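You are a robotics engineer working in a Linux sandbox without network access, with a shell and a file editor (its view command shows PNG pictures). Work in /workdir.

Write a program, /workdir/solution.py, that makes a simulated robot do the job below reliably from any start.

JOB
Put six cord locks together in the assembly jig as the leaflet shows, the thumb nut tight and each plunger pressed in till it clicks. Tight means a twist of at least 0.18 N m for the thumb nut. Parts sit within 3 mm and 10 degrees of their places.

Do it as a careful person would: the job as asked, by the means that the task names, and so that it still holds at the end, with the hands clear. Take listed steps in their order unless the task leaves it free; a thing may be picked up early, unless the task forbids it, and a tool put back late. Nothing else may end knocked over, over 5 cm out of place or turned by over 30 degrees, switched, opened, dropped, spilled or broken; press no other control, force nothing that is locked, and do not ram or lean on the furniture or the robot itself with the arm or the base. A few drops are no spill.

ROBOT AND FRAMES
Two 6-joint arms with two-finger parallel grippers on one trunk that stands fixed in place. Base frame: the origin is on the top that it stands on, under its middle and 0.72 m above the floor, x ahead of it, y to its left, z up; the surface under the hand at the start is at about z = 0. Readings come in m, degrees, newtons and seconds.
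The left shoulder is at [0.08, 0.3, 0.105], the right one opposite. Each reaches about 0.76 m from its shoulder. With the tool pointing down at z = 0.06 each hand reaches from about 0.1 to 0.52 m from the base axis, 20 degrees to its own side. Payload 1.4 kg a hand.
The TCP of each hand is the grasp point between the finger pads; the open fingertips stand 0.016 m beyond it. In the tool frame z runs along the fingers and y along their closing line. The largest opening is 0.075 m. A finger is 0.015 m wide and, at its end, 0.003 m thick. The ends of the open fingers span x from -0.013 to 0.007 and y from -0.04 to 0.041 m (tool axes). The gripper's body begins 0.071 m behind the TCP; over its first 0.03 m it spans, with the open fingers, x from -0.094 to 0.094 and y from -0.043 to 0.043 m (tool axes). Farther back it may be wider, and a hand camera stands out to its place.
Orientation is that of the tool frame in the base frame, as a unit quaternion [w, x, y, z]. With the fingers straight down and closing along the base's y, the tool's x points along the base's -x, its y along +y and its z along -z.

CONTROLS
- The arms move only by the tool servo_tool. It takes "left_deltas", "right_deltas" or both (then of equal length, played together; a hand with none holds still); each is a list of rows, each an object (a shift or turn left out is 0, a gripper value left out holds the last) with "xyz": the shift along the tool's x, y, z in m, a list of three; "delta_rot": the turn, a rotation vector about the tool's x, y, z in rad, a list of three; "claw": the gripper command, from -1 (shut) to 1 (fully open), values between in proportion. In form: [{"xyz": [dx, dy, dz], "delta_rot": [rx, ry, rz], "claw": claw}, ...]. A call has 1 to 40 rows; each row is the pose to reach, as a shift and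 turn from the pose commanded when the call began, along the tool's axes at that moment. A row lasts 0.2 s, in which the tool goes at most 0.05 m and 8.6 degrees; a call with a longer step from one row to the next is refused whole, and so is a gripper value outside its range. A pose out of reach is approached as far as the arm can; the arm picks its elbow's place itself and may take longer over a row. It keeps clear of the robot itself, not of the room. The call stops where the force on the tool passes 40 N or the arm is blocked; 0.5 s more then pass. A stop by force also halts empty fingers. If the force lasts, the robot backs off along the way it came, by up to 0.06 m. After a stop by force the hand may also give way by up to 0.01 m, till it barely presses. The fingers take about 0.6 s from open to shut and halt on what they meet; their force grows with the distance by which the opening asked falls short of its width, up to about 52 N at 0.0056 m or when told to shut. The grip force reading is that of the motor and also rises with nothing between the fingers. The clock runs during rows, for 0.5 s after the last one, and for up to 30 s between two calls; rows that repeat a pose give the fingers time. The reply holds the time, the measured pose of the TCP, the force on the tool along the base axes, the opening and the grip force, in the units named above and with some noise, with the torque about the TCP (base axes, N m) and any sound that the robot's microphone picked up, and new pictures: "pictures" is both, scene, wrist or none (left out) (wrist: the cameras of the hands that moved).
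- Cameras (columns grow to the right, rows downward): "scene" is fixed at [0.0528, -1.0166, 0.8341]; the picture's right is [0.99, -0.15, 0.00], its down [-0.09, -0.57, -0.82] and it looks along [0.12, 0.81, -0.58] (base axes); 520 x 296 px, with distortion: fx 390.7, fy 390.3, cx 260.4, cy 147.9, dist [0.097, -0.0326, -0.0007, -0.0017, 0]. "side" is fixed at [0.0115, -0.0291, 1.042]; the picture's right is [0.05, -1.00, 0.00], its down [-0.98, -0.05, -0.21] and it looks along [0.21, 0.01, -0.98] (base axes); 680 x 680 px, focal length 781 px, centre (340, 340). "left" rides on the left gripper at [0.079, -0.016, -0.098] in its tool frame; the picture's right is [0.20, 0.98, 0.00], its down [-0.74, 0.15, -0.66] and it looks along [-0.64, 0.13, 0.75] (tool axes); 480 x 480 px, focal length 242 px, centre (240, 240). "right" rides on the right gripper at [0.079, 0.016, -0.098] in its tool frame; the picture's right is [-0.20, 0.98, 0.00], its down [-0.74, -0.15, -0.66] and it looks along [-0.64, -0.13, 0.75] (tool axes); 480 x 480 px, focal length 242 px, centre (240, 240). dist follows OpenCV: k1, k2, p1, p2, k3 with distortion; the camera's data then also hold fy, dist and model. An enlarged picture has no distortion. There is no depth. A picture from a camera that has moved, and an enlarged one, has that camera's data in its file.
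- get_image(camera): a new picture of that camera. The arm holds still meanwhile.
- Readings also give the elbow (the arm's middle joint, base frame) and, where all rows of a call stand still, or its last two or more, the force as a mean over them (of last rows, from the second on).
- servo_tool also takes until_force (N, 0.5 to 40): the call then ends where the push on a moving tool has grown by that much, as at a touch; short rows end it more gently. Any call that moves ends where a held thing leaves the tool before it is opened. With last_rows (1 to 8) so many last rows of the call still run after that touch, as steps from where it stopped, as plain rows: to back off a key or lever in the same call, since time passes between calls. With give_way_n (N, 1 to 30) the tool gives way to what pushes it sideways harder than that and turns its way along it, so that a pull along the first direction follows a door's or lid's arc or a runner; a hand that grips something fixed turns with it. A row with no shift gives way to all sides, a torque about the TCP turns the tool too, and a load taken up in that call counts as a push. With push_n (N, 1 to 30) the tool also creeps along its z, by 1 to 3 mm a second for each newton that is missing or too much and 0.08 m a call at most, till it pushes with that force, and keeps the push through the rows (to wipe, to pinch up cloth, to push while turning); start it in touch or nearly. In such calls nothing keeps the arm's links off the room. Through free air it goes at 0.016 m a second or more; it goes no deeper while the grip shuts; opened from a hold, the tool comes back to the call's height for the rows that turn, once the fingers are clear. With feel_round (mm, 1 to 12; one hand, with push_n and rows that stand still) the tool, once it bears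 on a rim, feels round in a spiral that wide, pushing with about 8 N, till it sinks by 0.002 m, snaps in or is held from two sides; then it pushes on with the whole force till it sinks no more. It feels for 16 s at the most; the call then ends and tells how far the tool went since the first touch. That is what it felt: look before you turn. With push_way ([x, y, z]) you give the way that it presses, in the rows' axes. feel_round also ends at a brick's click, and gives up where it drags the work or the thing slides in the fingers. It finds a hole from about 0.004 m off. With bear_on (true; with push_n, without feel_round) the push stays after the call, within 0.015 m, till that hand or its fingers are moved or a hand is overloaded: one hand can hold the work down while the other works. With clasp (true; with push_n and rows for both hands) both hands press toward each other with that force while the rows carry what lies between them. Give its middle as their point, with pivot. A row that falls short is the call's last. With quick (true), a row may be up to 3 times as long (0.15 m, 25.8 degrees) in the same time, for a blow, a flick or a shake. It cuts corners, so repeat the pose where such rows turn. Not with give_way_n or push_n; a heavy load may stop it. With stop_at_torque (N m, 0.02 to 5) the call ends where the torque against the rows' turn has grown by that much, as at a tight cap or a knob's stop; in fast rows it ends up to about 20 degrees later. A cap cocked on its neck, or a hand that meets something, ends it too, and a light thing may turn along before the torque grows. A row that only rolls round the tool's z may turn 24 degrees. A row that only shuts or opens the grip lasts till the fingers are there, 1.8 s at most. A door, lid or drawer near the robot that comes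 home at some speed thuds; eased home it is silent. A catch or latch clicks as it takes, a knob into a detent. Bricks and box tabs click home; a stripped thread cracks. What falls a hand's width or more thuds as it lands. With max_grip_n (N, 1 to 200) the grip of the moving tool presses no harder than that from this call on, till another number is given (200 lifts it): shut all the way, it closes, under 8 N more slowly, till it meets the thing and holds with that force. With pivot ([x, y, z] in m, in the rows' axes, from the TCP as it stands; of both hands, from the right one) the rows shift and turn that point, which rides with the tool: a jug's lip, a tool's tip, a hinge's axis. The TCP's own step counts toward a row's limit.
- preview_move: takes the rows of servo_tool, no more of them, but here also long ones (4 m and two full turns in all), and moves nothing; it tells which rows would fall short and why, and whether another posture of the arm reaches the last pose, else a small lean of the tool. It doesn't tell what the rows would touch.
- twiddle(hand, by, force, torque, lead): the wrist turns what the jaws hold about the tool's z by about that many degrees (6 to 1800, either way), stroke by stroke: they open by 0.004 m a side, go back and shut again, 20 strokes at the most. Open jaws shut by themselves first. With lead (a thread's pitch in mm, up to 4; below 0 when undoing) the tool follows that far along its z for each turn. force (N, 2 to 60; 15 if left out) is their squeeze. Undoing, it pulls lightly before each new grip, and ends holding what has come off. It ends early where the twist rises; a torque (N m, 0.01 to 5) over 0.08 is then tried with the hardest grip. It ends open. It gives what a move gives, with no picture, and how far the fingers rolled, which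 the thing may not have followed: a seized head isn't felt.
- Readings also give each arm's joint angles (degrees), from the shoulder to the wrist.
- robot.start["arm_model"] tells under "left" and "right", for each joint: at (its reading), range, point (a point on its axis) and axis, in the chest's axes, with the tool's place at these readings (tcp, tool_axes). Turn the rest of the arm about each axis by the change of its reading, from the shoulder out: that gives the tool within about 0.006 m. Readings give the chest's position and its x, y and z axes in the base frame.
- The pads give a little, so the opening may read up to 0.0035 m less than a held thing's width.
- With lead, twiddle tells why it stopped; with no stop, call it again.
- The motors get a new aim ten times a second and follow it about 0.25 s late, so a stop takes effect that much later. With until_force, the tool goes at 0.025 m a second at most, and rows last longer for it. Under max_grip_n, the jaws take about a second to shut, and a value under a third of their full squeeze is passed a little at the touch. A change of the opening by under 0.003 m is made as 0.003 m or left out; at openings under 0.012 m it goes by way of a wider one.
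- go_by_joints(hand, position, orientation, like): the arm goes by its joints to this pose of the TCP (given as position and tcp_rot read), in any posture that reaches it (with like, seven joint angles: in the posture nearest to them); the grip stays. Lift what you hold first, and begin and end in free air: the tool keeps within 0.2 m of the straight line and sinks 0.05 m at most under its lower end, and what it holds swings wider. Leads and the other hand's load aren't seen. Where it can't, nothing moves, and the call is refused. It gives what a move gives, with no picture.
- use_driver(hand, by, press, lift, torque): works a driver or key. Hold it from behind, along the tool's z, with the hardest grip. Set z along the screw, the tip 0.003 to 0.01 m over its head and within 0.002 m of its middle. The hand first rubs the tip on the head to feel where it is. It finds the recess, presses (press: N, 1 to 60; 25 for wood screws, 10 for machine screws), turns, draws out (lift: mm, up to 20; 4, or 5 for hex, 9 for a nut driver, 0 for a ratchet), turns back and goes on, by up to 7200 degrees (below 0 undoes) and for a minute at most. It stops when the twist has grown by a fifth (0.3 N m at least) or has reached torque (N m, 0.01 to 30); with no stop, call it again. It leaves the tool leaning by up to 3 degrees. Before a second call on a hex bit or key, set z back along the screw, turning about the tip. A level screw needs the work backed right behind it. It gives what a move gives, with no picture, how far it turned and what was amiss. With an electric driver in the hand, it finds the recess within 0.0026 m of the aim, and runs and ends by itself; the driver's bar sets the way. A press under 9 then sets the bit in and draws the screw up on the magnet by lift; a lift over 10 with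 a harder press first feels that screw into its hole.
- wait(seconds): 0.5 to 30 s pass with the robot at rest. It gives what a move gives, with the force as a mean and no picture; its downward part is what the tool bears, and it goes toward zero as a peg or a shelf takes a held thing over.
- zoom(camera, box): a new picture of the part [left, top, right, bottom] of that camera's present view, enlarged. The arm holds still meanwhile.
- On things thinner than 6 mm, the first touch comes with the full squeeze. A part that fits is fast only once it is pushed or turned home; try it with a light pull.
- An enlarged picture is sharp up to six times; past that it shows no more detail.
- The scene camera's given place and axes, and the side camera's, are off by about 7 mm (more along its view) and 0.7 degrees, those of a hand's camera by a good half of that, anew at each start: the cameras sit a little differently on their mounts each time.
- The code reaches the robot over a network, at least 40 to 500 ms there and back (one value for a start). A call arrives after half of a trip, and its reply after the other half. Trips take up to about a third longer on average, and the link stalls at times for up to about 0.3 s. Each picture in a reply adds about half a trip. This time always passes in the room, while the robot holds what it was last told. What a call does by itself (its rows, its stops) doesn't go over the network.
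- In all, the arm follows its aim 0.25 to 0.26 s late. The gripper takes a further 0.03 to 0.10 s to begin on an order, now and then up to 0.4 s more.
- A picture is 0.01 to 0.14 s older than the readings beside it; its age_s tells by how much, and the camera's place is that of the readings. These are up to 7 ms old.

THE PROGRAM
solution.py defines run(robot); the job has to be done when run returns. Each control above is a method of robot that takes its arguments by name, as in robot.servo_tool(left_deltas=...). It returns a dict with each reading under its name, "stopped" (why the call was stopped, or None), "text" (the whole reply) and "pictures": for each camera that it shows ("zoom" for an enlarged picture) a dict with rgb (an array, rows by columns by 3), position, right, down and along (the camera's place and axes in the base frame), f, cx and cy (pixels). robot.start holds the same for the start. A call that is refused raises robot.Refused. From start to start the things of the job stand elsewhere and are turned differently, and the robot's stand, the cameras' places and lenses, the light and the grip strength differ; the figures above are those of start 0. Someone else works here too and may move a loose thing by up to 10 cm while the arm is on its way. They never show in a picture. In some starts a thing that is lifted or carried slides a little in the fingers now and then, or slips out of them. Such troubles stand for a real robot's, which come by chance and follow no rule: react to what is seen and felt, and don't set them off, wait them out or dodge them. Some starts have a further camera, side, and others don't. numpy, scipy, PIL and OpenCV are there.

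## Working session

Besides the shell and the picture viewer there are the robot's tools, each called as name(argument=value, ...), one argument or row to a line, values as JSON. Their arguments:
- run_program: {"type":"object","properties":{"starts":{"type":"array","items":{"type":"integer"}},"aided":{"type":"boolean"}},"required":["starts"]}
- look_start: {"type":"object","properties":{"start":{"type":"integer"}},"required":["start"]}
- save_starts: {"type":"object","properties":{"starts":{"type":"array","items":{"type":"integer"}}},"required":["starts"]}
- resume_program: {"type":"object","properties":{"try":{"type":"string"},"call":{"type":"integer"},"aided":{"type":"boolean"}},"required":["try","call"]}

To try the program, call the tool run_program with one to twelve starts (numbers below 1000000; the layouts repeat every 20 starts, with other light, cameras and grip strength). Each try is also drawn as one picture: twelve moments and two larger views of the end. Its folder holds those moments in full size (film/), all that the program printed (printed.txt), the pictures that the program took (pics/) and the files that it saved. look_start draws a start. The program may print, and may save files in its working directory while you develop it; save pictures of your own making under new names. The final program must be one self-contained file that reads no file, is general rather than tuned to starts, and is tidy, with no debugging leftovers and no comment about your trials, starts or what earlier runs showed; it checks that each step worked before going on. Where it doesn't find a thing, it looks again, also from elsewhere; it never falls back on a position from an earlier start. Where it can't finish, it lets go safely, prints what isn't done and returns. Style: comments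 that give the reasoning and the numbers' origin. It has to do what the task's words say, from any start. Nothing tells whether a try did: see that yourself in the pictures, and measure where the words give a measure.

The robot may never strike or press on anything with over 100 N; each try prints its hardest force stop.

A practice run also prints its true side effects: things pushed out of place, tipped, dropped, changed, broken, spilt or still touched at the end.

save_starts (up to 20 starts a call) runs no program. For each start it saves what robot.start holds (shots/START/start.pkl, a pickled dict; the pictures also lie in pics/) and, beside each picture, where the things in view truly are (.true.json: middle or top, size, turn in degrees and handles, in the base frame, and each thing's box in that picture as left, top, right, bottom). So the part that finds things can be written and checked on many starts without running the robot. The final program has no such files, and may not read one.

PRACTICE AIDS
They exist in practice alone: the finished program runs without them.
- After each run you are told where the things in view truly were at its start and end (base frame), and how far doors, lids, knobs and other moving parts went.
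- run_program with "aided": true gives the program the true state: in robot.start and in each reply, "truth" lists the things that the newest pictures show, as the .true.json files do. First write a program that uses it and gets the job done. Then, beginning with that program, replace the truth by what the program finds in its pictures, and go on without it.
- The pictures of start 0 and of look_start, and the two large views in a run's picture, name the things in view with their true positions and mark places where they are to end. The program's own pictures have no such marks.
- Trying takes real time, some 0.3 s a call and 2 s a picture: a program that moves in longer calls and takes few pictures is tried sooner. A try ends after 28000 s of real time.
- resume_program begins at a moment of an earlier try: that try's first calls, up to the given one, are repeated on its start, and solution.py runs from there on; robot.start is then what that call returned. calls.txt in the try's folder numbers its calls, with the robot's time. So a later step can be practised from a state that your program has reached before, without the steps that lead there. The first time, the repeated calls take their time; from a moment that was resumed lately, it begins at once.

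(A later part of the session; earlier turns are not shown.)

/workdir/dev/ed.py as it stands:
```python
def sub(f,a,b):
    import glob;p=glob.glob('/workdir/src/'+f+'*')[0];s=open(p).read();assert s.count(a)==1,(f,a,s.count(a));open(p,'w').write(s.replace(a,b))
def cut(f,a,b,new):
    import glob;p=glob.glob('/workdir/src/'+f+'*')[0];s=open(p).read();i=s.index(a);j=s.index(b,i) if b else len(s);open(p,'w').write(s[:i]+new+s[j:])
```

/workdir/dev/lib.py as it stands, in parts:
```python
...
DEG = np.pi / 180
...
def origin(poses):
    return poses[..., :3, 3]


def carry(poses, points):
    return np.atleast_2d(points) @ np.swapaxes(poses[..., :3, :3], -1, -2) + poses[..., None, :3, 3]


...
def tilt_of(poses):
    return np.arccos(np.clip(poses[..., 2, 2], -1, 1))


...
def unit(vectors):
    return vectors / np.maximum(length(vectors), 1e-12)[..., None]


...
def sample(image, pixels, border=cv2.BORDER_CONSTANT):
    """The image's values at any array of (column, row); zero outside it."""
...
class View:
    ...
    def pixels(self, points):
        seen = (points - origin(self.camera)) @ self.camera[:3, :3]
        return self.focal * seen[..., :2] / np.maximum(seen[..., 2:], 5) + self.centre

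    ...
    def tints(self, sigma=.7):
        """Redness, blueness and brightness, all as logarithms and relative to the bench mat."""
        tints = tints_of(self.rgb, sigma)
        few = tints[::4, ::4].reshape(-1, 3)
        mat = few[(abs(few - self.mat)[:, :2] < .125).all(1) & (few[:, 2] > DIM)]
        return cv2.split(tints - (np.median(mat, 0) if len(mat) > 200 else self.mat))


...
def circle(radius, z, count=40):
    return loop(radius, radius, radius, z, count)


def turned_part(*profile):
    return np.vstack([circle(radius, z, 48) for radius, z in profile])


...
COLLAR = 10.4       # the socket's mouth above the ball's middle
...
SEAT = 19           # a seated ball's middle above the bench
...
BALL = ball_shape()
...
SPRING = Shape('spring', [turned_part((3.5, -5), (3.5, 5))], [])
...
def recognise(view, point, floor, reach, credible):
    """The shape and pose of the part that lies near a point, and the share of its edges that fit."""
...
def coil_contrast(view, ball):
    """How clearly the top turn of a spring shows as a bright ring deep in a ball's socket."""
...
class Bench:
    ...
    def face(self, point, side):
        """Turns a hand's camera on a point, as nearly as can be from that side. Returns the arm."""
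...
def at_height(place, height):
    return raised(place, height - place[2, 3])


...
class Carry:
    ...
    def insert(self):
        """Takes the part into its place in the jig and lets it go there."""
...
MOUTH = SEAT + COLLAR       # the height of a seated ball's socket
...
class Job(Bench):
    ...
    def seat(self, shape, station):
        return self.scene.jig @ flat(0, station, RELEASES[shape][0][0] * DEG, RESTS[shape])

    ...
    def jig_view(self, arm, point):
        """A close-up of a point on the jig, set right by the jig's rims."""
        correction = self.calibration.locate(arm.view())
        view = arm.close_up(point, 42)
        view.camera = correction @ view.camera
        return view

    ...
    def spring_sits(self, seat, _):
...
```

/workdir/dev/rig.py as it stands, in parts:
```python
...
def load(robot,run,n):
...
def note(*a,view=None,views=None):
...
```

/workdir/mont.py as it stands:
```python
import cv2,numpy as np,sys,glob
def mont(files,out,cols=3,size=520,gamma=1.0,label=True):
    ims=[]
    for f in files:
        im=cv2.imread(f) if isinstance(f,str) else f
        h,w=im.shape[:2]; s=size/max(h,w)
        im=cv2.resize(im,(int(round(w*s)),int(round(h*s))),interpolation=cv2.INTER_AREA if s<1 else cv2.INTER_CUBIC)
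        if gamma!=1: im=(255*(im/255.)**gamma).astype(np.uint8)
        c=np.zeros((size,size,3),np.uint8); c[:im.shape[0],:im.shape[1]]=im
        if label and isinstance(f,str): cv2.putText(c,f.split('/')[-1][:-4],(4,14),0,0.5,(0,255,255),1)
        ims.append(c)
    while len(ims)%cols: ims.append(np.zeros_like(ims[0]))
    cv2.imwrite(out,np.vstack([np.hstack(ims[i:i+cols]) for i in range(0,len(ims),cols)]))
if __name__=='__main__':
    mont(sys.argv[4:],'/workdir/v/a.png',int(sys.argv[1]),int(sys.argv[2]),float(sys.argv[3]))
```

```bash
cd /workdir && cat exp/full.py build.py; ls runs/065_start7054/ck; W=150 ./lg 065_start7054 920 960
```

```text
from rig import *
import resource,traceback
def run(robot):
    t0=time.time();lib.print=lambda s:None if s.startswith('Having') else print(s[:300])
    if ARGS:
        B=load(robot,ARGS[0],int(ARGS[1]));lib.Job,J=(lambda r:B),lib.Job;do=B.do
        def do2(): lib.Job=J;del B.do;do()
        B.do=do2
        if len(ARGS)>2: B.robot.n=int(ARGS[2]);STOP[0]=int(ARGS[3])
    try: lib.run(B.robot if ARGS else Spy(robot))
    except Exception as e: print('ABORT',repr(e));open('log.txt','a').write(traceback.format_exc() if 'time cap' not in repr(e) else '')
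    print('troubles %d real %.0f cpu %.0f'%(len(NT),time.time()-t0,time.process_time()))
"""build.py [experiment.py]: src/*.py -> dev/lib.py and solution.py; '-' builds the lib only. note(...) lines are dev only."""
import glob,sys,re
text='\n\n'.join(open(f).read().rstrip('\n')+'\n' for f in sorted(glob.glob('/workdir/src/*.py')))
open('/workdir/dev/lib.py','w').write(text+'\nfrom rig import note\n')
if sys.argv[1:]==[]: open('/workdir/solution.py','w').write(re.sub(r'(?m)^ *note\(.*\n','',text))
elif sys.argv[1]!='-':
    open('/workdir/solution.py','w').write("import sys; sys.path[:0]=['/workdir/dev','/workdir']\nimport lib\nfrom lib import *\nARGS=%r\n"%sys.argv[2:]+open(sys.argv[1]).read())
1010.pkl
1040.pkl
1056.pkl
1084.pkl
1167.pkl
1198.pkl
1219.pkl
1255.pkl
1288.pkl
1321.pkl
1337.pkl
1363.pkl
1393.pkl
1410.pkl
1431.pkl
1462.pkl
1493.pkl
1508.pkl
1533.pkl
1561.pkl
1576.pkl
1606.pkl
1623.pkl
169.pkl
195.pkl
228.pkl
254.pkl
279.pkl
325.pkl
369.pkl
419.pkl
471.pkl
513.pkl
540.pkl
571.pkl
605.pkl
632.pkl
727.pkl
758.pkl
778.pkl
799.pkl
829.pkl
854.pkl
892.pkl
921.pkl
954.pkl
977.pkl
921 socket 0.28
921 move spring [51.61 -124.01 5. ] 5.47 left True [0. 0. 1.]
926 track 0.88 0.70 [-0.49 -1.32 -0.06]
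928 lag [0.81 0.61 -0.85]
930 lag [1.26 0.56 -0.59]
931 track 0.90 0.70 [0.53 -0.36 0.02]
931 down [-0.99 0.5 -0.31]
934 lag [0.54 0.81 1.48]
938 hold 6.20 0.66 [-0.2 0.62 -0.03] [-0. 0. 0.]
940 lag [-0.57 0.55 -1.05]
941 lag [-1.06 -0.13 -0.4 ]
942 line [0.02 1.31 -0.17] [0.29 0.11 0.09]
943 lag [-1.36 0.61 -0.13]
944 line [1.05 -0.12 -0.25] [0.08 -0.09 0.1 ]
945 lag [-1.52 0.35 0.09]
946 line [0.72 0.33 -0.48] [0.1 0.11 0.12]
947 lag [-0.95 0.77 0.53]
948 line [0.14 0.19 -1.04] [0.28 0.07 0.14]
949 at [-0.34 0.74 0.58] 0.20
951 lag [1.15 0.03 0.83]
954 socket 0.19
954 move plunger [308.39 50.11 6.05] 24.91 right False [-0.99 0. 0.1 ]
957 track 0.90 0.74 [-2.46 2.27 0.01]
958 lag [0.32 0.09 -0.42]
959 track 0.89 0.66 [0.04 -0.19 0. ]
960 lag [-0.07 -0.31 -1.98]
```

```bash
cd /workdir && cat src/i_scene.py src/j_plan.py
```

```text
# ---------------------------------------------------------------------------------------------
# What stands where, and how much room an arm has
# ---------------------------------------------------------------------------------------------

MAST = np.vstack([beads([0, 0, 0], [0, 0, 40], 54), beads([0, 0, 100], [0, 0, 600], 24)])
SURELY_CLEAR = 18       # of the robot itself, in the scale of body_room
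TUBE_HEIGHT = 74        # the sample tubes are 66 mm high, and nothing else near them is higher
LEAFLET_LEAN = .44      # mm back for each mm up; the stands lean a little more than that


def solid(place, half_x, half_y, corner, top):
    """An upright block with round corners, as one row of numbers."""
    return np.r_[origin(place)[:2], yaw_of(place), half_x, half_y, corner, top]


def beside(solids, points):
    """The level distance from each point to each block; negative inside."""
    return level_distance(np.atleast_2d(solids).T, points[..., :1], points[..., 1:2])


def level_distance(blocks, x, y):
    middle_x, middle_y, yaw, half_x, half_y, corner, _ = blocks
    dx, dy = x - middle_x, y - middle_y
    u = abs(dx * np.cos(yaw) + dy * np.sin(yaw)) - half_x + corner
    v = abs(dy * np.cos(yaw) - dx * np.sin(yaw)) - half_y + corner
    return np.hypot(np.maximum(u, 0), np.maximum(v, 0)) + np.minimum(np.maximum(u, v), 0) - corner


def solid_around(points):
    (x, y), size, angle = cv2.minAreaRect(points[:, :2].astype(np.float32))
    half = np.array(size) / 2
    blocks = [solid(flat(x, y, angle * DEG), *half, share * half.min(), points[:, 2].max())
              for share in (1, .5, 0)]
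    return next(block for block in blocks if beside(block, points).max() < .8)


def distance_field(occupied):
    """For each cell of 2 mm, how far it is outside the occupied cells (negative inside)."""
    out, within = (cv2.distanceTransform(m.astype(np.uint8), cv2.DIST_L2, 5) for m in (~occupied, occupied))
    return np.clip(2 * (out - within), -99, 99)


class Part:
    def __init__(self, shape, place):
        self.shape, self.place = shape, place
        self.station = None     # where along the jig it sits as the leaflet wants it
        self.fast = False       # tight, or clicked in
        self.failures = 0

    @property
    def fitted(self):
        return self.station is not None

    @property
    def place(self):
        return self._place

    @place.setter
    def place(self, place):
        self._place, self.middle = place, carry(place, self.shape.middle)[0]
        self.solids = [solid_around(carry(place, hull)) for hull in self.shape.hulls]


class Scene:
    def __init__(self, fixtures):
        self.fixtures, self.parts = fixtures, []
        self.tubes = self.walls = self.side_wall = None
        self.bed = None     # where the bar last lay on the bench: nowhere else is there room for it
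        self.vain_picks = []    # the tool's poses
        self.daring = 0     # how much of the margin to tall things is given up for the present move

    @property
    def jig(self):
        return self.fixtures['jig']

    def add_bar(self, place):
        self.parts.append(Part(BAR, place))
        if self.bed is None or place[2, 3] == BAR_HEIGHT:
            self.bed = flat(*place[:2, 3], yaw_of(place))

    def hides_balls(self, part):
        return part.shape is BAR and beside(part.solids, carry(self.jig, np.outer(POCKETS, Y))).min() < 22

    def solids(self, without=()):
        """The jig with its tabs, posts, pins and stud, the trays, the arms' plates, the parts."""
        rows = [solid(self.fixtures[name], width / 2, long / 2, 0, top)
                for name, (width, long, top) in FIXTURES.items()]
        on_jig = [(0, 10, 10, 10, POST_TOP), (0, 3, 3, 3, STUD_TIP)]
        for end in (-1, 1):
            on_jig += [(128 * end, 6.5, 6.5, 6.5, POST_TOP), (128 * end, 3, 3, 3, PIN_TIP),
                       (150 * end, 12, 10, 0, 5), (150 * end, 5, 5, 5, 8)]
            rows.append(solid(flat(60, 300 * end, 0), 35, 101, 0, 5))
        rows += [solid(self.jig @ shift(y * Y), *rest) for y, *rest in on_jig]
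        return np.array(rows + [s for part in self.parts if part not in without for s in part.solids])

    def ledges(self):
        """The solids that a stray part can come to rest on or against."""
        return self.solids([part for part in self.parts
                            if not (part.shape is BAR or part.shape is NUT and part.fast)])

    def floor(self, point):
        """The height of what a loose part would rest on there. None fits within 2 mm of a wall."""
        solids = self.ledges()
        top = solids[beside(solids, point) < 2, 6].max(initial=0)
        for name, places, depth in (('jig', POCKETS, SEAT - FOOT_DROP), ('ball tray', TRAY_POCKETS, 5)):
            pockets = carry(self.fixtures[name], np.outer(places, Y))
            if top < POST_TOP and length(pockets[:, :2] - point[:2]).min() < 9:
                return depth
        return top

    def credible(self, view, shape, place):
        """Whether this can be a loose part: it is none of those in the jig, nor a dark socket."""
        middle, eye = carry(place, shape.middle)[0], origin(view.camera)
        ends = carry(place, [0 * Z, PLUNGER_LENGTH * Z])
        behind = ends + (ends - eye) * (ends[:, 2:] - BAR_TOP) / (eye[2] - ends[:, 2:])
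        return not any(part.shape is shape and length((part.middle - middle)[:2]) < 6
                       or part.shape is BALL and shape is PLUNGER
                       and length((behind - part.middle)[:, :2]).max() < 9
                       for part in self.parts if part.fitted)

    def off_walls(self, shape, place):
        """A pose that reaches into a fixture's side is a little wrong: this moves it out."""
        middle, points = carry(place, shape.middle), carry(place, shape.points)
        for block in self.ledges():
            depth = -beside(block, points[points[:, 2] < block[6] - 1]).min(initial=0)
            if 0 < depth < 3 and beside(block, middle) > 0:
                way = beside(block, middle + np.eye(3)) - beside(block, middle - np.eye(3))
                place = shift(depth * unit(way[:, 0])) @ place
        return place

    def map_tall_things(self, views):
        """What hides the mat from every view, at the bench and 50 mm above it, is that high."""
        points = map_points(2, 0)
        unknown = (beside(self.solids(), points).min(-1) > 2) & (points[..., 0] > 60)
        feet, heads = ((unknown & (least_unlike_mat(views, points + z * Z) > .1)).astype(np.uint8)
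                       for z in (2, 50))
        # Wide patches that run off the far side of the map are the leaflets' stands.
        wide = cv2.morphologyEx(feet, cv2.MORPH_OPEN, np.ones((17, 17)))
        _, labels = cv2.connectedComponents(wide)
        walls = np.isin(labels, labels[:, -1][labels[:, -1] > 0])
        self.walls = distance_field(np.logical_or.accumulate(walls, axis=1))
        heads &= cv2.dilate(feet & (self.walls > 4), disc(8)) & (self.walls > 4)
        tall = cv2.morphologyEx(heads, cv2.MORPH_OPEN, disc(6)) | wide & (self.walls > 4)
        # Green and clear things stand among them too, so the gaps between them count as taken.
        self.tubes = distance_field(cv2.morphologyEx(tall, cv2.MORPH_CLOSE, disc(30)) > 0)
        # On the left the mat ends at a wall, which may run 3 degrees askew.
        x, y = np.meshgrid(np.arange(100, 451, 50.), np.arange(400, 900, 2.))
        beyond = (least_unlike_mat(views, np.dstack([x, y, 0 * x])) > .1).astype(np.uint8)
        self.side_wall = np.percentile(y[cv2.erode(beyond, np.ones((21, 1))).argmax(0), 0], 75) - 20 - 10

    def off_tall_things(self, points):
        cells = (points[..., :2] - MAP_CORNER) / 2
        mapped = sample(np.minimum(self.tubes, self.walls), cells, cv2.BORDER_REPLICATE)
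        return np.minimum(mapped, self.side_wall - points[..., 1])

    def free_spots(self, solids, feet):
        """A dozen well separated places with the most bare bench around them, in easy reach."""
        points = map_points(10, 0).reshape(-1, 3)
        out = np.min([length(points - foot) for foot in feet], 0)
        points = points[(out > 170) & (out < 420) & (points[:, 0] > 110) & (abs(points[:, 1]) < 420)]
        free = np.min([beside(solids, points).min(1), self.off_tall_things(points) - 30,
                       length(points) - 100], 0)
        spots = []
        while len(spots) < 12 and free.max() > 18:
            spots.append(points[free.argmax()])
            free[length(points - spots[-1]) < 85] = 0
        return np.array(spots)

    def room(self, balls, solids):
        """How far each set of balls stays off everything. Heights are surer than level places,
        and touching a top does no harm, so a gap above something counts threefold."""
        x, y, z, radius = balls.reshape(-1, 4).T.astype(np.float32, order='C')
        low = z - radius

        def off(field, x):
            cells = (np.stack([x, y], -1) - MAP_CORNER) / 2
            return sample(field, cells, cv2.BORDER_REPLICATE) - radius - 4

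        tubes = np.maximum(off(self.tubes, x) + self.daring / 3, low - TUBE_HEIGHT)
        stands = off(self.walls, x - LEAFLET_LEAN * z) + np.clip(.6 * radius, self.daring / 3, self.daring)
        mast = np.maximum(np.hypot(x, y) - radius - 64 + self.daring / 2, low - 44)     # its foot
        wall = self.side_wall - y - radius + self.daring / 2
        gaps = np.min([tubes, stands, mast, wall, 6 * (low - radius / 6)], 0)
        near = np.flatnonzero(low < solids[:, 6].max() + 5)
        blocks = solids.astype(np.float32)[:, :, None]
        span = np.hypot(blocks[:, 3], blocks[:, 4]) + 15 + radius[near]
        block, ball = np.nonzero((low[near] < blocks[:, 6] + 5) & (abs(x[near] - blocks[:, 0]) < span)
                                 & (abs(y[near] - blocks[:, 1]) < span))
        blocks, ball = blocks[block, :, 0].T, near[ball]
        level, above = level_distance(blocks, x[ball], y[ball]), z[ball] - blocks[6]
        gap = np.hypot(np.maximum(level, 0), np.maximum(above, 0)) + np.minimum(np.maximum(level, above), 0)
        np.minimum.at(gaps, ball, np.maximum(gap - radius[ball], 3 * (above - radius[ball])))
        return np.minimum(gaps.reshape(balls.shape[:-1]).min(-1), 15)

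    def sight_room(self, point, cameras):
        """How far each camera's line of sight to a point stays off what stands around it."""
        line = point + unit(origin(cameras) - point)[..., None, :] * np.r_[0:40:3, 40:100:8][:, None]
        solids = self.solids()
        return self.room(np.concatenate([line, np.ones(line.shape[:-1] + (1,))], -1),
                         solids[beside(solids, point) > 0])


def least_unlike_mat(views, points):
    """For each point, the least that any view there differs from the mat, by its colour or by being
    far darker than a shadow; 1 if unseen."""
    least = np.ones(points.shape[:-1], np.float32)
    for view in views:
        near = length(points - origin(view.camera)) < 420
        red, blue, light = view.tints()
        darkness = ramp(cv2.morphologyEx(light, cv2.MORPH_CLOSE, np.ones((41, 41))) - light, .5, 4)
        tint = np.hypot(.7 * (red + blue), .28 * (red - blue))      # a warm lamp trades blue for red
        likeness = np.maximum(1 - tint - darkness, .1) * view.open_part(3)
        least[near] = np.minimum(least[near], 1 - sample(likeness, view.pixels(points[near])))
    return least


def arm_balls(arm, joints):
    """The palm, the camera's stalk, the wrist with the forearm, and the upper arm with its foot."""
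    links = [arm.foot @ link for link in link_poses(joints)]
    tool = links[5] @ TOOL_AT_ZERO
    return (moved(tool, np.vstack([palm(), [-20, 0, -20, 30]])), moved(tool, camera_stalk(arm.side)),
            np.concatenate([moved(links[3], WRIST), moved(links[2], FOREARM)], -2),
            np.concatenate([moved(links[0], UPPER_ARM[:2]), moved(links[1], UPPER_ARM[2:])], -2))


def body_room(arm, joints):
    """Room to the robot itself. preview_move shows that the robot keeps its palm up to 50 mm off
    its upper arm and 20 mm off the mast; the gaps are scaled so that 10 is mostly enough."""
    hand, camera, forearm, upper_arm = arm_balls(arm, joints)
    other = np.vstack(arm_balls(arm, PARKED * arm.mirror)) * [1, -1, 1, 1]
    moving = np.concatenate([hand[..., ::2, :], camera[..., -1:, :], forearm], -2)
    room = np.min([(separation(hand, upper_arm) - 10) / 4, separation(camera, upper_arm) + 3,
                   separation(moving, MAST) / 2.5, separation(moving, other[::2]) - 25], 0)
    for refused in arm.refused:
        room[(room <= SURELY_CLEAR) & (abs(joints - refused).max(-1) < 12 * DEG)] = 0
    for bump in arm.bumps:
        room[abs(joints - bump)[..., :3].max(-1) < 4 * DEG] = 0
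    return room
# ---------------------------------------------------------------------------------------------
# Planning: ways, viewpoints, grasps
# ---------------------------------------------------------------------------------------------

NO_LOAD = np.zeros((0, 4))


def arm_room(scene, solids, arm, joints, gap, load=NO_LOAD):
    """The room that the whole arm and its load have in each posture; -99 where it is out of reach."""
    room = np.full(len(joints), -99.)
    possible = joint_room(joints) > 2 * DEG
    if possible.any():
        joints = joints[possible]
        hand = np.vstack([fingers(gap), palm(), camera_stalk(arm.side), load])
        balls = np.concatenate([moved(arm.tool_at(joints), hand), arm_balls(arm, joints)[2]], -2)
        room[possible] = np.minimum(scene.room(balls, solids), 2 * body_room(arm, joints) - 10)
    return room


def plan_way(scene, solids, arm, goal, gap, load=NO_LOAD):
    """The lowest clear way to a posture: up by the shoulder, across, and down again.
    What is carried low doesn't bounce far if it slips."""
    if joint_room(goal) <= 2 * DEG:
        raise Trouble(f"the {arm.hand} arm can't get there")
    start, ways = np.clip(arm.joints, LOWEST + 2.1 * DEG, HIGHEST - 2.1 * DEG), []
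    at_ends = arm_room(scene, solids, arm, np.array([start, goal]), gap, load).min()
    drawn_in = np.r_[(start[0] + goal[0]) / 2, PARKED[1:5], (start[5] + goal[5]) / 2]
    for detour, lift in itertools.product(([], [drawn_in], [PARKED * arm.mirror]), (0, 3, 6, 10, 15, 22)):
        rise = np.eye(6)[1] * -lift * DEG
        stops = [start] + ([start + rise] + detour + [goal + rise] if lift else detour) + [goal]
        way = np.vstack([joint_steps(a, b) for a, b in zip(stops, stops[1:])])
        fine = np.linspace(way[:-1], way[1:], 4, endpoint=False).reshape(-1, 6)
        rooms = arm_room(scene, solids, arm, fine, gap, load)
        if rooms.min() < np.clip(at_ends - 1, 4, 10):
            ways.append((rooms, way))
        elif arm.allows(way):
            return way
    for rooms, way in sorted(ways, key=lambda entry: np.exp(-entry[0] / 2).sum()):     # the least tight
        if rooms.min() > min(at_ends - 3, 2) and arm.allows(way):
            return way
    arm.refused, arm.bumps = [], []     # they may be what hems it in
    raise Trouble(f'the {arm.hand} arm has no clear way')


def sight_cost(scene, cameras, point, side):
    """How poor a view of a point is: far, with things between, or not from the side that is asked
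    for (a direction; None for any steep one)."""
    rays = origin(cameras) - point
    slant = np.arccos(unit(rays) @ (Z if side is None else side)) / DEG
    cost = length(rays) / 30 + (np.maximum(slant - 15, 0) / 5 if side is None else slant / 3)
    off_caps = scene.off_tall_things(point + unit(rays) * TUBE_HEIGHT)      # a tube's cap overhangs its foot
    return cost + 8 * ramp(scene.sight_room(point, cameras), 6, -2) + 6 * ramp(off_caps, 18, 3)


def plan_look(scene, arms, point, side):
    """The arm and posture for a close and open view of a point."""
    yaw, lean, pitch, ahead, below = grid(np.arange(0, 360, 20) * DEG, np.array([0, 15, 30]) * DEG,
                                          [0, -25 * DEG], [45, 0], [62, 85, 112])
    choices = []
    for arm in arms:
        outward = unit(np.cross(point - origin(arm.foot), Z))
        tools = (shift(point) @ turn(outward, lean) @ turn(Z, yaw) @ turn(Y, pitch) @ TOOL_DOWN
                 @ shift(-np.c_[ahead, 0 * ahead, below]))
        joints = arm.joints_for(tools)
        cost = sight_cost(scene, tools @ arm.mount(), point, side) + abs(joints - arm.joints).max(1)
        choices += [(c, arm, j) for c, j in zip(cost, joints) if joint_room(j) > 3 * DEG]
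    solids = scene.solids()
    for _, arm, joints in sorted(choices, key=lambda choice: choice[0]):
        if arm_room(scene, solids, arm, joints[None], WIDEST)[0] >= 10:
            return arm, joints
    raise Trouble('no hand gets a view there')


HOVER = 22          # a hand comes straight down, and leaves straight up, by this much
LEAST_SPARE = 5     # open fingers stand at least this much wider than the part
REGRASP = 6         # what setting a part down on the way costs, in the units of hand_cost


class Grips:
    """Every way to pinch a part: the tool's pose in the part's frame, the width, how poor it is."""

    def __init__(self, shape, rests, *pinches):
        self.rests = rests      # how it may be set down on the way, upright first
        tools, costs = [], []
        for frames, pitches, offsets, depth, cost in pinches:
            # The fingers close along a frame's y and reach past its origin by the depth.
            index, pitch, flip, offset = grid(range(len(frames)), pitches, [0, np.pi], offsets)
            tools.append(np.array(frames)[index] @ turn(Y, pitch * DEG) @ turn(Z, flip) @ TOOL_DOWN
                         @ shift(np.outer(-offset, X) + (depth - TIP) * Z))
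            costs.append(cost + abs(offset - offsets[0]) / 6)
        self.tools, self.costs = np.vstack(tools), np.concatenate(costs)
        self.widths = np.ptp(self.tools[:, :3, 1] @ shape.points.T, axis=1).round()


def spun(height, *spins):
    return [flat(0, 0, spin * DEG, height) for spin in spins]


ALL_ROUND, ALL_SPINS = range(0, 360, 3), range(0, 180, 15)
UPRIGHT, END_TO_END = np.eye(4), turn(X, 90 * DEG)
GRIPS = {
    BALL: Grips(BALL, [UPRIGHT, *turn(X, [90 * DEG, -90 * DEG]), *turn(Y, [66 * DEG, -66 * DEG])],
                (spun(0, 0), range(-24, 25, 3), [0, -3, 3], 0, 0),      # by its flats
                (spun(0, 0), ALL_ROUND, [0, -3, 3], 3, 0),
                (spun(0, 45, 68, 90, 112, 135), ALL_ROUND, [0, -3, 3], 3.5, 2),
                ([END_TO_END], range(0, 360, 15), [0], 4, 2)),
    PLUNGER: Grips(PLUNGER, [UPRIGHT, *turn(Y, [84 * DEG, -84 * DEG]), *turn(X, [79 * DEG, -79 * DEG])],
                   (spun(HEAD, 0, 90), ALL_ROUND, [0, -3.5, 3.5], 3, 0),    # by its head
                   (spun(HEAD, 30, 60, 120, 150), [0], [0], 3, 2),
                   (spun(3, 0, 90), range(132, 229, 6), [0], 3, 8),        # if it stands on its head
                   ([shift(10.6 * Z) @ END_TO_END], range(0, 360, 15), [0], 3, 4)),
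    SPRING: Grips(SPRING, [UPRIGHT, *turn(Y, [90 * DEG, -90 * DEG])],
                  (spun(3.2, *ALL_SPINS), range(-30, 31, 6), [2, -2], 1.8, 0),
                  (spun(3, 0) + spun(0, 0), ALL_ROUND, [0, -4.5, 4.5], 1.6, 1),
                  ([END_TO_END], range(0, 360, 15), [0], 2, 4)),
    NUT: Grips(NUT, [UPRIGHT, *turn(Y, 90 * DEG) @ turn(Z, np.arange(0, 360, 60) * DEG)],
               (spun(11, *ALL_SPINS), range(-24, 25, 6), [0], 4, 0),
               (spun(11, 0, 60, 120), ALL_ROUND, [0, -3.5, 3.5], 2, 1)),
    BAR: Grips(BAR, [UPRIGHT], *[([flat(0, y, 90 * DEG, -4)], range(-24, 25, 6), [0], 3.5, abs(y) / 8)
                                 for y in range(-45, 46, 15)])}


def rough_grips(part, luck):
    """Pinches from above, leaning any way, that will do to get a part out of an awkward place."""
    level = pose(part.place[:3, :3].T, part.shape.middle) @ np.array(spun(0, *ALL_SPINS))
    grips = Grips(part.shape, [pose(part.place[:3, :3])],
                  *[(level @ turn(X, lean * DEG), range(-45, 46, 15), [0, -4, 4], depth,
                     abs(lean) / 8 + 3 - depth)
                    for lean in np.arange(-24, 25, 8) + luck.uniform(-4, 4) for depth in (3, 1.5, 0)])
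    grips.costs += (grips.widths - grips.widths.min()) / 2      # the fingers turn a part to its narrow side
    return grips


# One pick and one release. 'last' tells that the release is the part's place in the jig.
Move = namedtuple('Move', 'cost arm grip width release last')


def headroom(tools):
    """How far the hand could sink before the fingertips are 1.2 mm, or its body 5 mm, off the bench."""
    balls = np.vstack([fingers(20), palm(), camera_stalk(1), camera_stalk(-1)])
    return (tools[:, 2, :3] @ balls[:, :3].T - 7 / 6 * balls[:, 3]).min(1) + tools[:, 2, 3] - 1


def hand_cost(scene, solids, arm, tools, widths):
    """How awkward it is to pick or release in these poses; infinite where it can't be done."""
    costs = np.full(len(tools), np.inf)
    down = np.flatnonzero(tools[:, 2, 2] < -.5)
    down = down[headroom(tools[down]) > -.5]
    for width in np.unique(widths[down]):
        some = down[widths[down] == width]
        joints = arm.joints_for(tools[some])
        slack = np.minimum(joint_room(joints), joint_room(arm.joints_for(shift(HOVER * Z) @ tools[some])))
        some, joints, slack = (values[slack > 3 * DEG] for values in (some, joints, slack))
        room = np.minimum(arm_room(scene, solids, arm, joints, width + LEAST_SPARE),
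                          scene.room(moved(tools[some], fingers(width)), solids) + 1)
        costs[some] = np.where(room > .5, 12 / np.maximum(room, .5) + (10 * DEG / slack) ** 2, np.inf)
    return costs


def gentle_releases(shape, rest, grips):
    """How to set a part down at the origin with each grip: its pose when let go, and the cost.
    Where the hand would meet the bench, the part is left leaning a little, or a little above it."""
    leans = np.array([0, -5, 5, -10, 10, -15, 15])
    places, costs = [], []
    for lean in leans:
        turns = pose((rest @ grips @ turn(Y, lean * DEG) @ inverse(grips))[:, :3, :3])
        place = laid_down(shape, turns, np.zeros(3), .3)
        drop = np.maximum(.5 - headroom(place @ grips), 0)
        places.append(shift(np.outer(drop, Z)) @ place)
        costs.append((lean / 5) ** 2 + (drop / 1.5) ** 2 + 100 * abs((rest @ grips)[:, 2, 1]) ** 2)
    best = np.argmin(costs, 0), np.arange(len(grips))
    return np.array(places)[best], np.array(costs)[best]


class Transfer:
    """Plans how one part gets to its place, if need be by way of free spots on the bench."""

    def __init__(self, scene, arms, part, goals, luck):
        self.scene, self.arms, self.part, self.luck = scene, arms, part, luck
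        self.solids, self.grips, scene.daring = scene.solids([part]), GRIPS[part.shape], 0
        spots = scene.free_spots(self.solids, [origin(arm.foot) for arm in arms])
        spot, yaw = grid(range(len(spots)), np.arange(0, 360, 30) * DEG)
        self.stages = scene.bed @ turn(Z, [0, np.pi]) if part.shape is BAR else flat(*spots[spot, :2].T, yaw)
        self.endings = {arm: self.best_endings(arm, goals) for arm in arms}

    def cost(self, arm, places, chosen):
        tools = places @ self.grips.tools[chosen]
        costs = hand_cost(self.scene, self.solids, arm, tools, self.grips.widths[chosen])
        # After failures the choice is shaken up, so that the same thing isn't tried for ever.
        return costs + 1 + tools[:, 2, 2] + self.part.failures * self.luck.random(len(costs))

    def pick_cost(self, arm, place, chosen):
        """For picking up, it also counts whether the hand's camera sees the part, and from above,
        and whether much the same pick has failed before."""
        costs = self.cost(arm, place, chosen) + self.grips.costs[chosen]
        if (possible := np.isfinite(costs)).any():
            tools = place @ self.grips.tools[chosen][possible]
            cameras, middle = tools @ arm.mount(), carry(place, self.part.shape.middle)[0]
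            costs[possible] += (8 * ramp(self.scene.sight_room(middle, cameras), 4, -1)
                                + 6 * ramp(unit(origin(cameras) - middle)[:, 2], .55, .25))
            for vain in self.scene.vain_picks:
                changes = inverse(vain) @ tools
                costs[possible] += (5 * ramp(length(origin(changes)), 25, 10)
                                    * ramp(length(rotation_vector(changes)) / DEG, 40, 10))
        return costs

    def best_endings(self, arm, goals):
        """For each grip, the best of the goals (pairs of pose and cost) and what it costs."""
        shape, slant = self.part.shape, 180 - tilt_of(self.grips.tools) / DEG
        costs = np.full((len(goals), len(slant)), np.inf)
        for row, (goal, cost) in zip(costs, goals):
            # Closing across the jig, the camera looks along it and sees both its long rims.
            askew = abs(self.grips.tools[:, :3, 1] @ goal[:3, :3].T @ self.scene.jig[:3, 1])
            chosen = np.flatnonzero((slant < (1 if shape is NUT else 25))
                                    & (askew < (.3 if shape in (NUT, SPRING) else 2)))
            row[chosen] = cost + self.cost(arm, goal, chosen) + (slant / 6 + 3 * askew)[chosen]
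        return np.array([goal for goal, _ in goals])[costs.argmin(0)], costs.min(0)

    def direct_moves(self, place):
        grips = self.grips
        for arm, (goals, endings) in self.endings.items():
            chosen = np.flatnonzero(np.isfinite(endings))
            costs = self.pick_cost(arm, place, chosen) + endings[chosen]
            if np.isfinite(costs).any():
                k = chosen[costs.argmin()]
                yield Move(costs.min(), arm, grips.tools[k], grips.widths[k], goals[k], True)

    def staging_moves(self, place, rests):
        """Moves that set the part down elsewhere, each with the pose it will come to rest in."""
        grips, shape, stages = self.grips, self.part.shape, self.stages
        for arm in self.arms:
            picks = self.pick_cost(arm, place, slice(None))
            chosen = np.flatnonzero(np.isfinite(picks))
            for rest in rests if len(chosen) else ():
                releases, costs = gentle_releases(shape, rest, grips.tools[chosen])
                costs += picks[chosen]
                for k in [k for k in np.argsort(costs)[:4] if costs[k] < 30]:
                    totals = (costs[k] + self.cost(arm, stages @ releases[k], np.full(len(stages), chosen[k]))
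                              + length(origin(stages) - origin(place)) / 400)
                    for n in np.flatnonzero(np.isfinite(totals)):
                        yield (Move(totals[n] + REGRASP, arm, grips.tools[chosen[k]], grips.widths[chosen[k]],
                                    stages[n] @ releases[k], False),
                               stages[n] @ laid_down(shape, rest[None], np.zeros(3), 0)[0])

    def first_moves(self, place, stops):
        """Moves that begin a way with so many stops, each with the cost of the whole way."""
        if stops == 0:
            return list(self.direct_moves(place))
        options = self.staging_moves(place, self.grips.rests[:1] if stops == 1 else self.grips.rests)
        moves, tried = [], []
        for move, resting in sorted(options, key=lambda option: option[0].cost):
            if not any(np.allclose(resting, other, atol=.6) for other in tried):
                tried.append(resting)
                if onward := [later.cost for later in self.first_moves(resting, stops - 1)]:
                    moves.append(move._replace(cost=move.cost + min(onward)))
            if len(moves) == 4 or len(tried) == 40 // stops:
                break
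        return moves

    def rough_moves(self):
        """If nothing else helps, the margins shrink: the soft wrist lets the fingers brush past what
        is beside the part, and the palm is 20 mm narrower than its balls, so it fits between the stands."""
        for daring in (0, 6, 12, 18):
            self.scene.daring = daring
            if self.part.shape is not BAR:
                self.grips = rough_grips(self.part, self.luck)
            if moves := [move for move, _ in self.staging_moves(self.part.place, self.grips.rests)]:
                return moves
            self.solids[:, 3:6] = np.maximum(self.solids[:, 3:6] - .8, 0)
        return []

    def lies_free(self):
        middle = self.part.middle
        return beside(self.solids, middle).min() > 25 and self.scene.off_tall_things(middle) > 55

    def plan(self):
        moves = []
        for stops in range(int(self.scene.hides_balls(self.part)), 3):
            moves += self.first_moves(self.part.place, stops)
            if any(move.cost < 16 * (stops + 1) for move in moves):
                break
        if not moves or self.part.failures > 2 and not self.lies_free() and self.luck.random() < .4:
            moves = self.rough_moves() or moves
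        if not moves:
            raise Trouble(f'no hand can get at the {self.part.shape.name}')
        return min(moves, key=lambda move: move.cost)
```

```bash
cd /workdir && cp -r src src_bak_065 && python3 - <<'E'
import sys; sys.path.insert(0,'dev')
from ed import sub
sub('h_','''def head_height(view, plunger):''','''def mouth_glint(view, ball):
    """How much brighter than its rim the brightest part of a socket's mouth is."""
    light = sample(view.tints()[2], view.pixels(carry(ball, turned_part(*[(r, COLLAR) for r in range(1, 7)]))))
    return np.percentile(light, 85) - np.median(sample(view.tints()[2], view.pixels(carry(ball, circle(6.6, COLLAR)))))


def head_height(view, plunger):''')
sub('h_','''    light = sample(view.tints()[2], view.pixels(carry(ball, turned_part(*[(r, COLLAR) for r in range(1, 7)]))))
    return np.percentile(light, 85) - np.median(sample(view.tints()[2], view.pixels(carry(ball, circle(6.6, COLLAR)))))
''','''    rings = np.array([circle(radius, COLLAR) for radius in np.linspace(1, 6.6, 7)])
    light = sample(view.tints()[2], view.pixels(carry(ball, rings)))
    return np.percentile(light[:-1], 85) - np.median(light[-1])
''')
sub('m_','''    def spring_sits(self, seat, _):
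        for side in (Z, unit(Z + .2 * seat[:3, 0]), unit(Z - .2 * seat[:3, 0])):
            mouth = origin(at_height(seat, MOUTH))
            view = self.jig_view(self.face(mouth, side), mouth)
            note('socket', coil_contrast(view, at_height(seat, SEAT)), view=(view, BALL, at_height(seat, SEAT)))
            if coil_contrast(view, at_height(seat, SEAT)) > .15:
                return True
        return False
''','''    def spring_sits(self, seat, _):
        """Down in the socket it is in the shade; one that is caught in the mouth glints by 1 or more."""
        ball, mouth = at_height(seat, SEAT), origin(at_height(seat, MOUTH))
        for side in (Z, unit(Z + .2 * seat[:3, 0]), unit(Z - .2 * seat[:3, 0])):
            view = self.jig_view(self.face(mouth, side), mouth)
            note('socket', coil_contrast(view, ball), mouth_glint(view, ball), view=(view, BALL, ball))
            if coil_contrast(view, ball) > .15:
                return mouth_glint(view, ball) < .75
        return False
''')
E
python3 build.py - && cd dev && cat > t94.py <<'E'
from d import *
out=[]
for f in sorted(glob.glob('/workdir/runs/*/v/*_socket.pkl')):
    v,n,T=pickle.load(open(f,'rb'))
    out.append((mouth_glint(v,T),f[14:]))
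for r in sorted(out)[::-1][:8]: print(r)
for r in sorted(out)[::-1][:4]:
    v,n,T=pickle.load(open('/workdir/runs/'+r[1],'rb'))
    s,p,sh=recognise(v,origin(T),30,14,lambda *a:a[1] is SPRING)
    print(s and (s.name,origin(p)-origin(T),tilt_of(p)/DEG,sh))
E
OMP_NUM_THREADS=1 python3 t94.py; cd ..; cat dev/rig.py | head -90
```

```text
(np.float32(1.4354299), '033_start204/v/0866_socket.pkl')
(np.float32(1.313401), '033_start204/v/0870_socket.pkl')
(np.float32(1.3115531), '065_start7054/v/0954_socket.pkl')
(np.float32(0.9897224), '033_start204/v/0862_socket.pkl')
(np.float32(0.6341261), '032_start204/v/0969_socket.pkl')
(np.float32(0.32389164), '057_start5069/v/0584_socket.pkl')
(np.float32(0.3213501), '057_start5069/v/0582_socket.pkl')
(np.float32(0.31419623), '058_start655504/v/0845_socket.pkl')
None
None
None
None
"""dev harness: counts calls, keeps truth, checkpoints."""
import pickle,os,time,numpy as np
np.set_printoptions(precision=2,suppress=True,linewidth=190)
T0=time.time();CAP=[4800]
class Spy:
    def __init__(s,robot,n=0): s.r=robot;s.n=n;s.truth={};s.start=robot.start;s.Refused=robot.Refused;s.last=[];SPY[0]=s
    def __reduce__(s): return (str,('',))
    def __getattr__(s,k):
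        def f(**kw):
            if time.time()-T0>CAP[0]: raise SystemError('time cap')
            s.n+=1;r=getattr(s.r,k)(**kw)
            open('replies.txt','a').write('%d %s %s || %s\n'%(s.n,k,{a:(len(b),b[-1]) if 'deltas' in a else b for a,b in kw.items()},r.get('text','').replace('\n',' | ')))
            if r.get('truth'): s.last=r['truth']
            return r
        return f
    def near(s,name,p):
        c=[t for t in s.last if name in t['name']]
        if not c: return None
        t=min(c,key=lambda t:np.linalg.norm(np.array(t['centre'])*1000-p));return (np.array(t['centre'])*1000).round(1),t.get('yaw'),t.get('tilt')
def save(B):
    os.makedirs('ck',exist_ok=True);V=B.calibration.views;B.calibration.views=[];R=[a.reply for a in B.arms]
    for a in B.arms: a.reply=None
    pickle.dump(B,open('ck/%d.pkl'%B.robot.n,'wb'));B.calibration.views=V
    for a,r in zip(B.arms,R): a.reply=r
def load(robot,run,n):
    B=pickle.load(open(f'/workdir/runs/{run}/ck/{n}.pkl','rb'));B.robot=Spy(robot,n)
    for a in B.arms: a.robot=B.robot;a.refused=getattr(a,'refused',[])
    r=robot.start if 'left_position' in robot.start else B.robot.wait(seconds=.5)
    for a in B.arms:
        old=a.read;a.note(r)
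        if abs(old-a.read).max()>1: print('DIVERGED',a.hand,(old-a.read)[:3,3]);a.aim=a.read
    import lib
    for p in B.scene.parts:
        p.shape={s.name:s for s in lib.GRIPS}[p.shape.name]
        if 'place' in p.__dict__: p.place=p.__dict__.pop('place')
    J=lib.Job.__new__(lib.Job);lib.Bench.__init__,I=(lambda s,r:None),lib.Bench.__init__;luck=B.luck;lib.Job.__init__(B,None);B.luck=luck;lib.Bench.__init__=I
    B.scene.daring=0;B.surveys=1;B.scene.__dict__.setdefault('vain_picks',[])
    if not hasattr(B.scene,'bed'):
        f=min(os.listdir(f'/workdir/runs/{run}/ck'),key=lambda f:int(f[:-4]));P=[p for p in pickle.load(open(f'/workdir/runs/{run}/ck/{f}','rb')).scene.parts if p.shape.name=='keeper bar'][0].place
        B.scene.bed=lib.flat(*P[:2,3],lib.yaw_of(P))
    import cv2
    for a in B.arms:
        if not hasattr(a,'mat'): a.mat=lib.mat_tints(cv2.imread(f'/workdir/runs/{run}/pics/000_{a.hand}.png')[...,::-1])
    return B
SPY=[None];LB=[];STOP=[1e9];NT=[];NI=[0]
def note(*a,view=None,views=None):
    import cv2,lib
    n=SPY[0].n if SPY[0] else 0
    if a[0]=='TROUBLE':
        NT.append(1)
        if len(NT)>14: CAP[0]=0
        if LB: save(LB[0])
    if a[0]=='inspect':
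        NI[0]=0 if a[-1] else NI[0]+1
        if NI[0]>400: CAP[0]=0
    if a[0]=='SURVEY':
        R=[x.reply for x in a[1].arms]
        for x in a[1].arms: x.reply=None
        pickle.dump(a[1:],open('s.pkl','wb'))
        for x,r in zip(a[1].arms,R): x.reply=r
        return
    if a[0]=='CHECKPOINT': save(a[1]);LB[:]=[a[1]];CAP[0]*=n<STOP[0];a=('ck','%.0f'%time.process_time())
    s=' '.join('%.2f'%x if isinstance(x,(float,np.floating)) else str(x) for x in a)
    open('log.txt','a').write(f'{n} {s}\n')
    for k,(v,S,T) in enumerate([view] if view else [(v,*views[1:]) for v in views[0]] if views else []):
        a=(a[0].rstrip('01234')+str(k),) if views else a
        os.makedirs('v',exist_ok=True);im=v.rgb.copy()
        if S is not None:
            for p in v.pixels(lib.carry(T,S.edges(v,T)[0])): cv2.circle(im,tuple((np.clip(p,-99,999)*16).astype(int)),12,(255,60,0),-1,16,4)
        cv2.putText(im,f'{n} {s[:24]}',(3,24),0,.8,(255,255,0),2);cv2.imwrite('v/%04d_%s.jpg'%(n,a[0]),im[...,::-1])
        arm,v.arm=v.arm,None;pickle.dump((v,S and S.name,T),open('v/%04d_%s.pkl'%(n,a[0]),'wb'));v.arm=arm
```

```bash
cd /workdir && cat src/d_arm.py
```

```text
# ---------------------------------------------------------------------------------------------
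# One arm: where it truly is, how it moves, what its camera sees
# ---------------------------------------------------------------------------------------------

class Trouble(Exception):
    """A step did not work; the caller looks again and has another go."""

    def __init__(self, what, gravity=1):
        super().__init__(what)
        self.gravity = gravity      # how much patience it uses up


# What separates the true arm from its readings, as expected values and spreads. In order: the
# foot's tilt and shift, the joints' zeros, their sag per N m of the arm's own weight, the fingers'
# shift from the wrist, and the camera's tilt and shift on its mount.
FOOT, ZEROS, SAG, HAND, MOUNT = slice(0, 6), slice(6, 12), slice(12, 18), slice(18, 21), slice(21, 27)
USUAL_ERRORS = np.r_[np.zeros(12), np.array([0, .045, .04, .5, 1.2, 0]) * DEG, np.zeros(9)]
ERROR_SPREAD = np.r_[[DEG] * 3, [3] * 3, np.array([.5, .6, .6, 2.5, 2.5, 2.5]) * DEG,
                     np.array([.01, .035, .06, .35, .7, .01]) * DEG, [1.5] * 3, [DEG] * 3, 4, 4, 8]
GIVE = np.array([.15, .15, .15, 2.8, 2.8, 2.8]) * DEG   # per N m, from the readings while pressing
YAW_PLAY = .14 * DEG    # the first joint's backlash either way, which no reading shows
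# Rough masses (kg) and their places for links 2 to 6; the sag figures take up their scale.
LINK_MASSES = [(1.47, [20, 0, 237]), (.98, [140, 0, 420]), (.47, [300, 0, 375]),
               (.4, [265, 0, 350]), (.6, [265, 0, 270])]
PARKED = np.array([8, -20, 15, -15, 0, 0]) * DEG
PICTURE = 480       # pixels along each side of a hand camera's picture


def camera_pose(picture):
    axes = Rotation.from_matrix(np.c_[picture['right'], picture['down'], picture['along']])
    return pose(axes.as_matrix(), np.array(picture['position']) * 1000)


def weight_torques(joints):
    links = link_poses(joints)
    torques, load, moment = np.zeros_like(joints), 0, 0
    for k in range(5, 0, -1):
        mass, place = LINK_MASSES[k - 1]
        load, moment = load + mass, moment + mass * carry(links[k], place)[..., 0, :]
        lever = moment - load * carry(links[k], JOINT_POINTS[k])[..., 0, :]
        axis = links[k][..., :3, :3] @ JOINT_AXES[k]
        torques[..., k] = 9.81e-3 * (axis[..., 1] * lever[..., 0] - axis[..., 0] * lever[..., 1])
    return torques


def give_under_push(joints):
    """How far each joint gives way for each newton that pushes the fingertips up. They lie 44 mm
    off the soft wrist's axis, so a plain push down would swing them aside."""
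    steps = np.eye(6) * 1e-3
    return GIVE * carry(forward(joints + steps) - forward(joints), TIP * Z)[:, 0, 2]


class Arm:
    def __init__(self, robot, hand):
        self.robot, self.hand, self.side = robot, hand, SIDE[hand]
        s = self.side
        self.mirror = np.array([s, 1, 1, 1, s, s])
        self.foot = shift([60, 300 * s, 0])
        self.mounts = []                    # the camera's pose on the hand, by each reply with a picture
        self.errors = USUAL_ERRORS.copy()
        self.refused, self.bumps = [], []   # postures that the robot turned down, or was stopped in
        self.lag = np.zeros(3)              # what the short moves since the last long one fell short by
        self.heard_click = False
        picture = robot.start['pictures'][hand]
        self.focal, self.mat = picture['f'], mat_tints(picture['rgb'])
        self.note(robot.start)
        self.aim = self.read    # where the last command would bring a free hand, as read

    # -- true poses from readings, and back --

    def tool_at(self, joints, errors=None):
        errors = self.errors if errors is None else errors
        true = joints + errors[ZEROS] + errors[SAG] * weight_torques(joints)
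        return self.foot @ nudge(errors[FOOT]) @ forward(true) @ shift(errors[HAND])

    def joints_for(self, tools):
        foot, hand = self.foot @ nudge(self.errors[FOOT]), shift(self.errors[HAND])
        true = backward(inverse(foot) @ tools @ inverse(hand)) - self.errors[ZEROS]
        return true - self.errors[SAG] * weight_torques(true)

    def mount(self, errors=None):
        return self.given_mount @ nudge((self.errors if errors is None else errors)[MOUNT])

    @property
    def tool(self):
        return self.tool_at(self.joints)

    def note(self, reply):
        self.reply = reply
        w, x, y, z = reply[self.hand + '_tcp_rot']
        self.read = pose(Rotation.from_quat([x, y, z, w]).as_matrix(),
                         np.array(reply[self.hand + '_position']) * 1000)
        self.joints = backward(inverse(self.foot) @ self.read)
        self.gap = reply[self.hand + '_finger_gap'] * 1000
        self.force = reply[self.hand + '_contact_force'][2]     # upward, and about the upright
        self.twist = reply[self.hand + '_wrist_torque'][2]
        text = reply.get('text', '')
        self.stopped = reply.get('stopped') or 'out of reach' in text
        self.heard_click |= bool(re.search('heard:.*(snap|click)', text))
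        if picture := reply.get('pictures', {}).get(self.hand):
            self.mounts.append(inverse(self.read) @ camera_pose(picture))
            mean = np.mean(self.mounts, 0)      # a single reading is rounded to about 0.2 mm
            self.given_mount = pose(Rotation.from_matrix(mean[:3, :3]).as_matrix(), origin(mean))

    # -- moving --

    def rows(self, path):
        steps = inverse(self.aim) @ self.foot @ forward(path)
        spins = rotation_vector(steps)
        for before, spin in zip(spins, spins[1:]):
            if length(spin - before) > np.pi:       # past half a turn it goes on the same way round
                spin -= 2 * np.pi * unit(spin)
        return [{'xyz': (origin(step) / 1000).tolist(), 'delta_rot': spin.tolist()}
                for step, spin in zip(steps, spins)]

    def servo(self, rows, **options):
        try:
            self.note(self.robot.servo_tool(**{self.hand + '_deltas': rows}, **options))
        except self.robot.Refused as refusal:
            raise Trouble(f'a move was refused: {refusal}') from refusal

    def send(self, path, gap=None, **options):
        """Plays rows of joint angles. The aim follows the command, touching or not."""
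        rows = self.rows(path)
        if gap is not None:
            rows[-1]['claw'] = 2 * gap / WIDEST - 1
        self.servo(rows, **options)
        self.aim = self.read if self.stopped else self.foot @ forward(path[-1])

    def allows(self, path):
        """Near its own body the robot has the last word; what it turns down is remembered."""
        if body_room(self, path).min() > SURELY_CLEAR:
            return True
        path = path[::-(len(path) // 40 + 1)][::-1]
        answer = self.robot.preview_move(**{self.hand + '_deltas': self.rows(path)})['text']
        if short := re.search(r'fall short: row (\d+)', answer):
            self.refused.append(path[int(short[1]) - 1])
        return not short

    def allows_posture(self, joints):
        parked = PARKED * self.mirror
        way = np.vstack([np.linspace(self.joints, parked, 9)[1:], np.linspace(parked, joints, 25)[1:]])
        if body_room(self, joints[None])[0] > SURELY_CLEAR or self.allows(way):
            return True
        self.refused.append(joints)
        return False

    def check_slip(self):
        if 'left the tool' in self.reply['text']:
            raise Trouble(f'a part has slipped out of the {self.hand} hand')

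    def follow(self, path, gap=None, **options):
        """Goes through free air. Calls are kept short, so that none turns by half a turn."""
        pieces = np.array_split(path, (len(path) + 19) // 20)
        self.lag = np.zeros(3)
        for piece in pieces:
            came = np.vstack([self.joints, piece])
            self.send(piece, **(dict(options, gap=gap) if piece is pieces[-1] else {}))
            self.check_slip()
            if self.stopped or length(origin(self.aim) - origin(self.read)) > 12:
                self.bumps.append(self.joints)
                aimed = backward(inverse(self.foot) @ self.aim)
                note('held', origin(self.aim) - origin(self.read), self.reply['text'][:300])
                self.send(came[abs(came[1:] - aimed).max(1).argmin()::-1])
                self.aim = self.read
                raise Trouble(f'the {self.hand} arm was held up', 3)
            self.aim = self.read

    def reach(self, tool, gap=None, step=12):
        """A short straight move. It goes by the difference from the reading, so that it also takes
        out what the soft joints have left undone. If that adds up, the hand is pressing on something.
        A lift is given more leeway, since a stretched arm overshoots by up to 7 mm."""
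        change, leeway = inverse(self.tool) @ tool, 12 if (tool - self.tool)[2, 3] > 10 else 6
        count = 1 + int(max(length(origin(change)) / step, length(rotation_vector(change)) / (6 * DEG)))
        path = self.joints_for(between(self.tool, tool, count))
        if joint_room(path).min() < -DEG or not self.allows(path):
            raise Trouble(f"the {self.hand} arm can't get there")
        self.send(path, gap)
        self.check_slip()
        self.lag += origin(self.aim) - origin(self.read)
        self.aim = self.read
        note('lag', self.lag)
        if self.stopped or length(self.lag) > leeway:
            if not self.stopped:
                self.aim = shift(self.lag) @ self.read
            self.lag = np.zeros(3)
            raise Trouble(f'something is in the way of the {self.hand} hand')

    def ease(self):
        """Stops pressing."""
        self.aim, self.lag = shift(self.lag) @ self.read, np.zeros(3)
        self.send(self.joints[None])

    def close_in(self, tool, attempt):
        """Each new aim scatters the hand by half a millimetre, so later corrections go part way."""
        self.reach(between(self.tool, tool, min(attempt + 1, 2))[0])

    def settle(self, tool, within):
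        for attempt in range(5):
            if length(origin(self.tool) - origin(tool)) > within:
                self.close_in(tool, attempt)

    def set_fingers(self, gap, squeeze=200):
        self.servo([{'claw': 2 * gap / WIDEST - 1}], max_grip_n=squeeze)

    def view(self, box=None):
        """A new picture, or an enlarged part of one."""
        if box is None:
            return View(self, self.robot.get_image(camera=self.hand)['pictures'][self.hand])
        return View(self, self.robot.zoom(camera=self.hand, box=box)['pictures']['zoom'])

    def close_up(self, point, across=0):
        """An enlarged picture (six times at most) that shows so many mm around a point."""
        x, y, z = carry(inverse(self.tool @ self.mount()), point)[0]
        size = int(np.clip(across * self.focal * length(np.array([x, y, z])) / z ** 2, PICTURE / 6, PICTURE))
        left, top = np.clip(self.focal * np.array([x, y]) / z + (PICTURE - size) / 2, 0, PICTURE - size)
        return self.view(box=[int(left), int(top), int(left) + size, int(top) + size])


def joint_steps(first, last):
    """Rows from one posture to another, eased at both ends and within 50 mm and 8.6 degrees."""
    tools = forward(np.linspace(first, last, 13))
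    shifted = length(np.diff(origin(tools), axis=0)).max() / 45
    turned = length(rotation_vector(inverse(tools[:-1]) @ tools[1:])).max() / (7.8 * DEG)
    speeds = np.r_[.2, .5, np.ones(int(12 * max(shifted, turned))), .5, .2, .05]
    return first + np.cumsum(speeds)[:, None] / speeds.sum() * (last - first)
```

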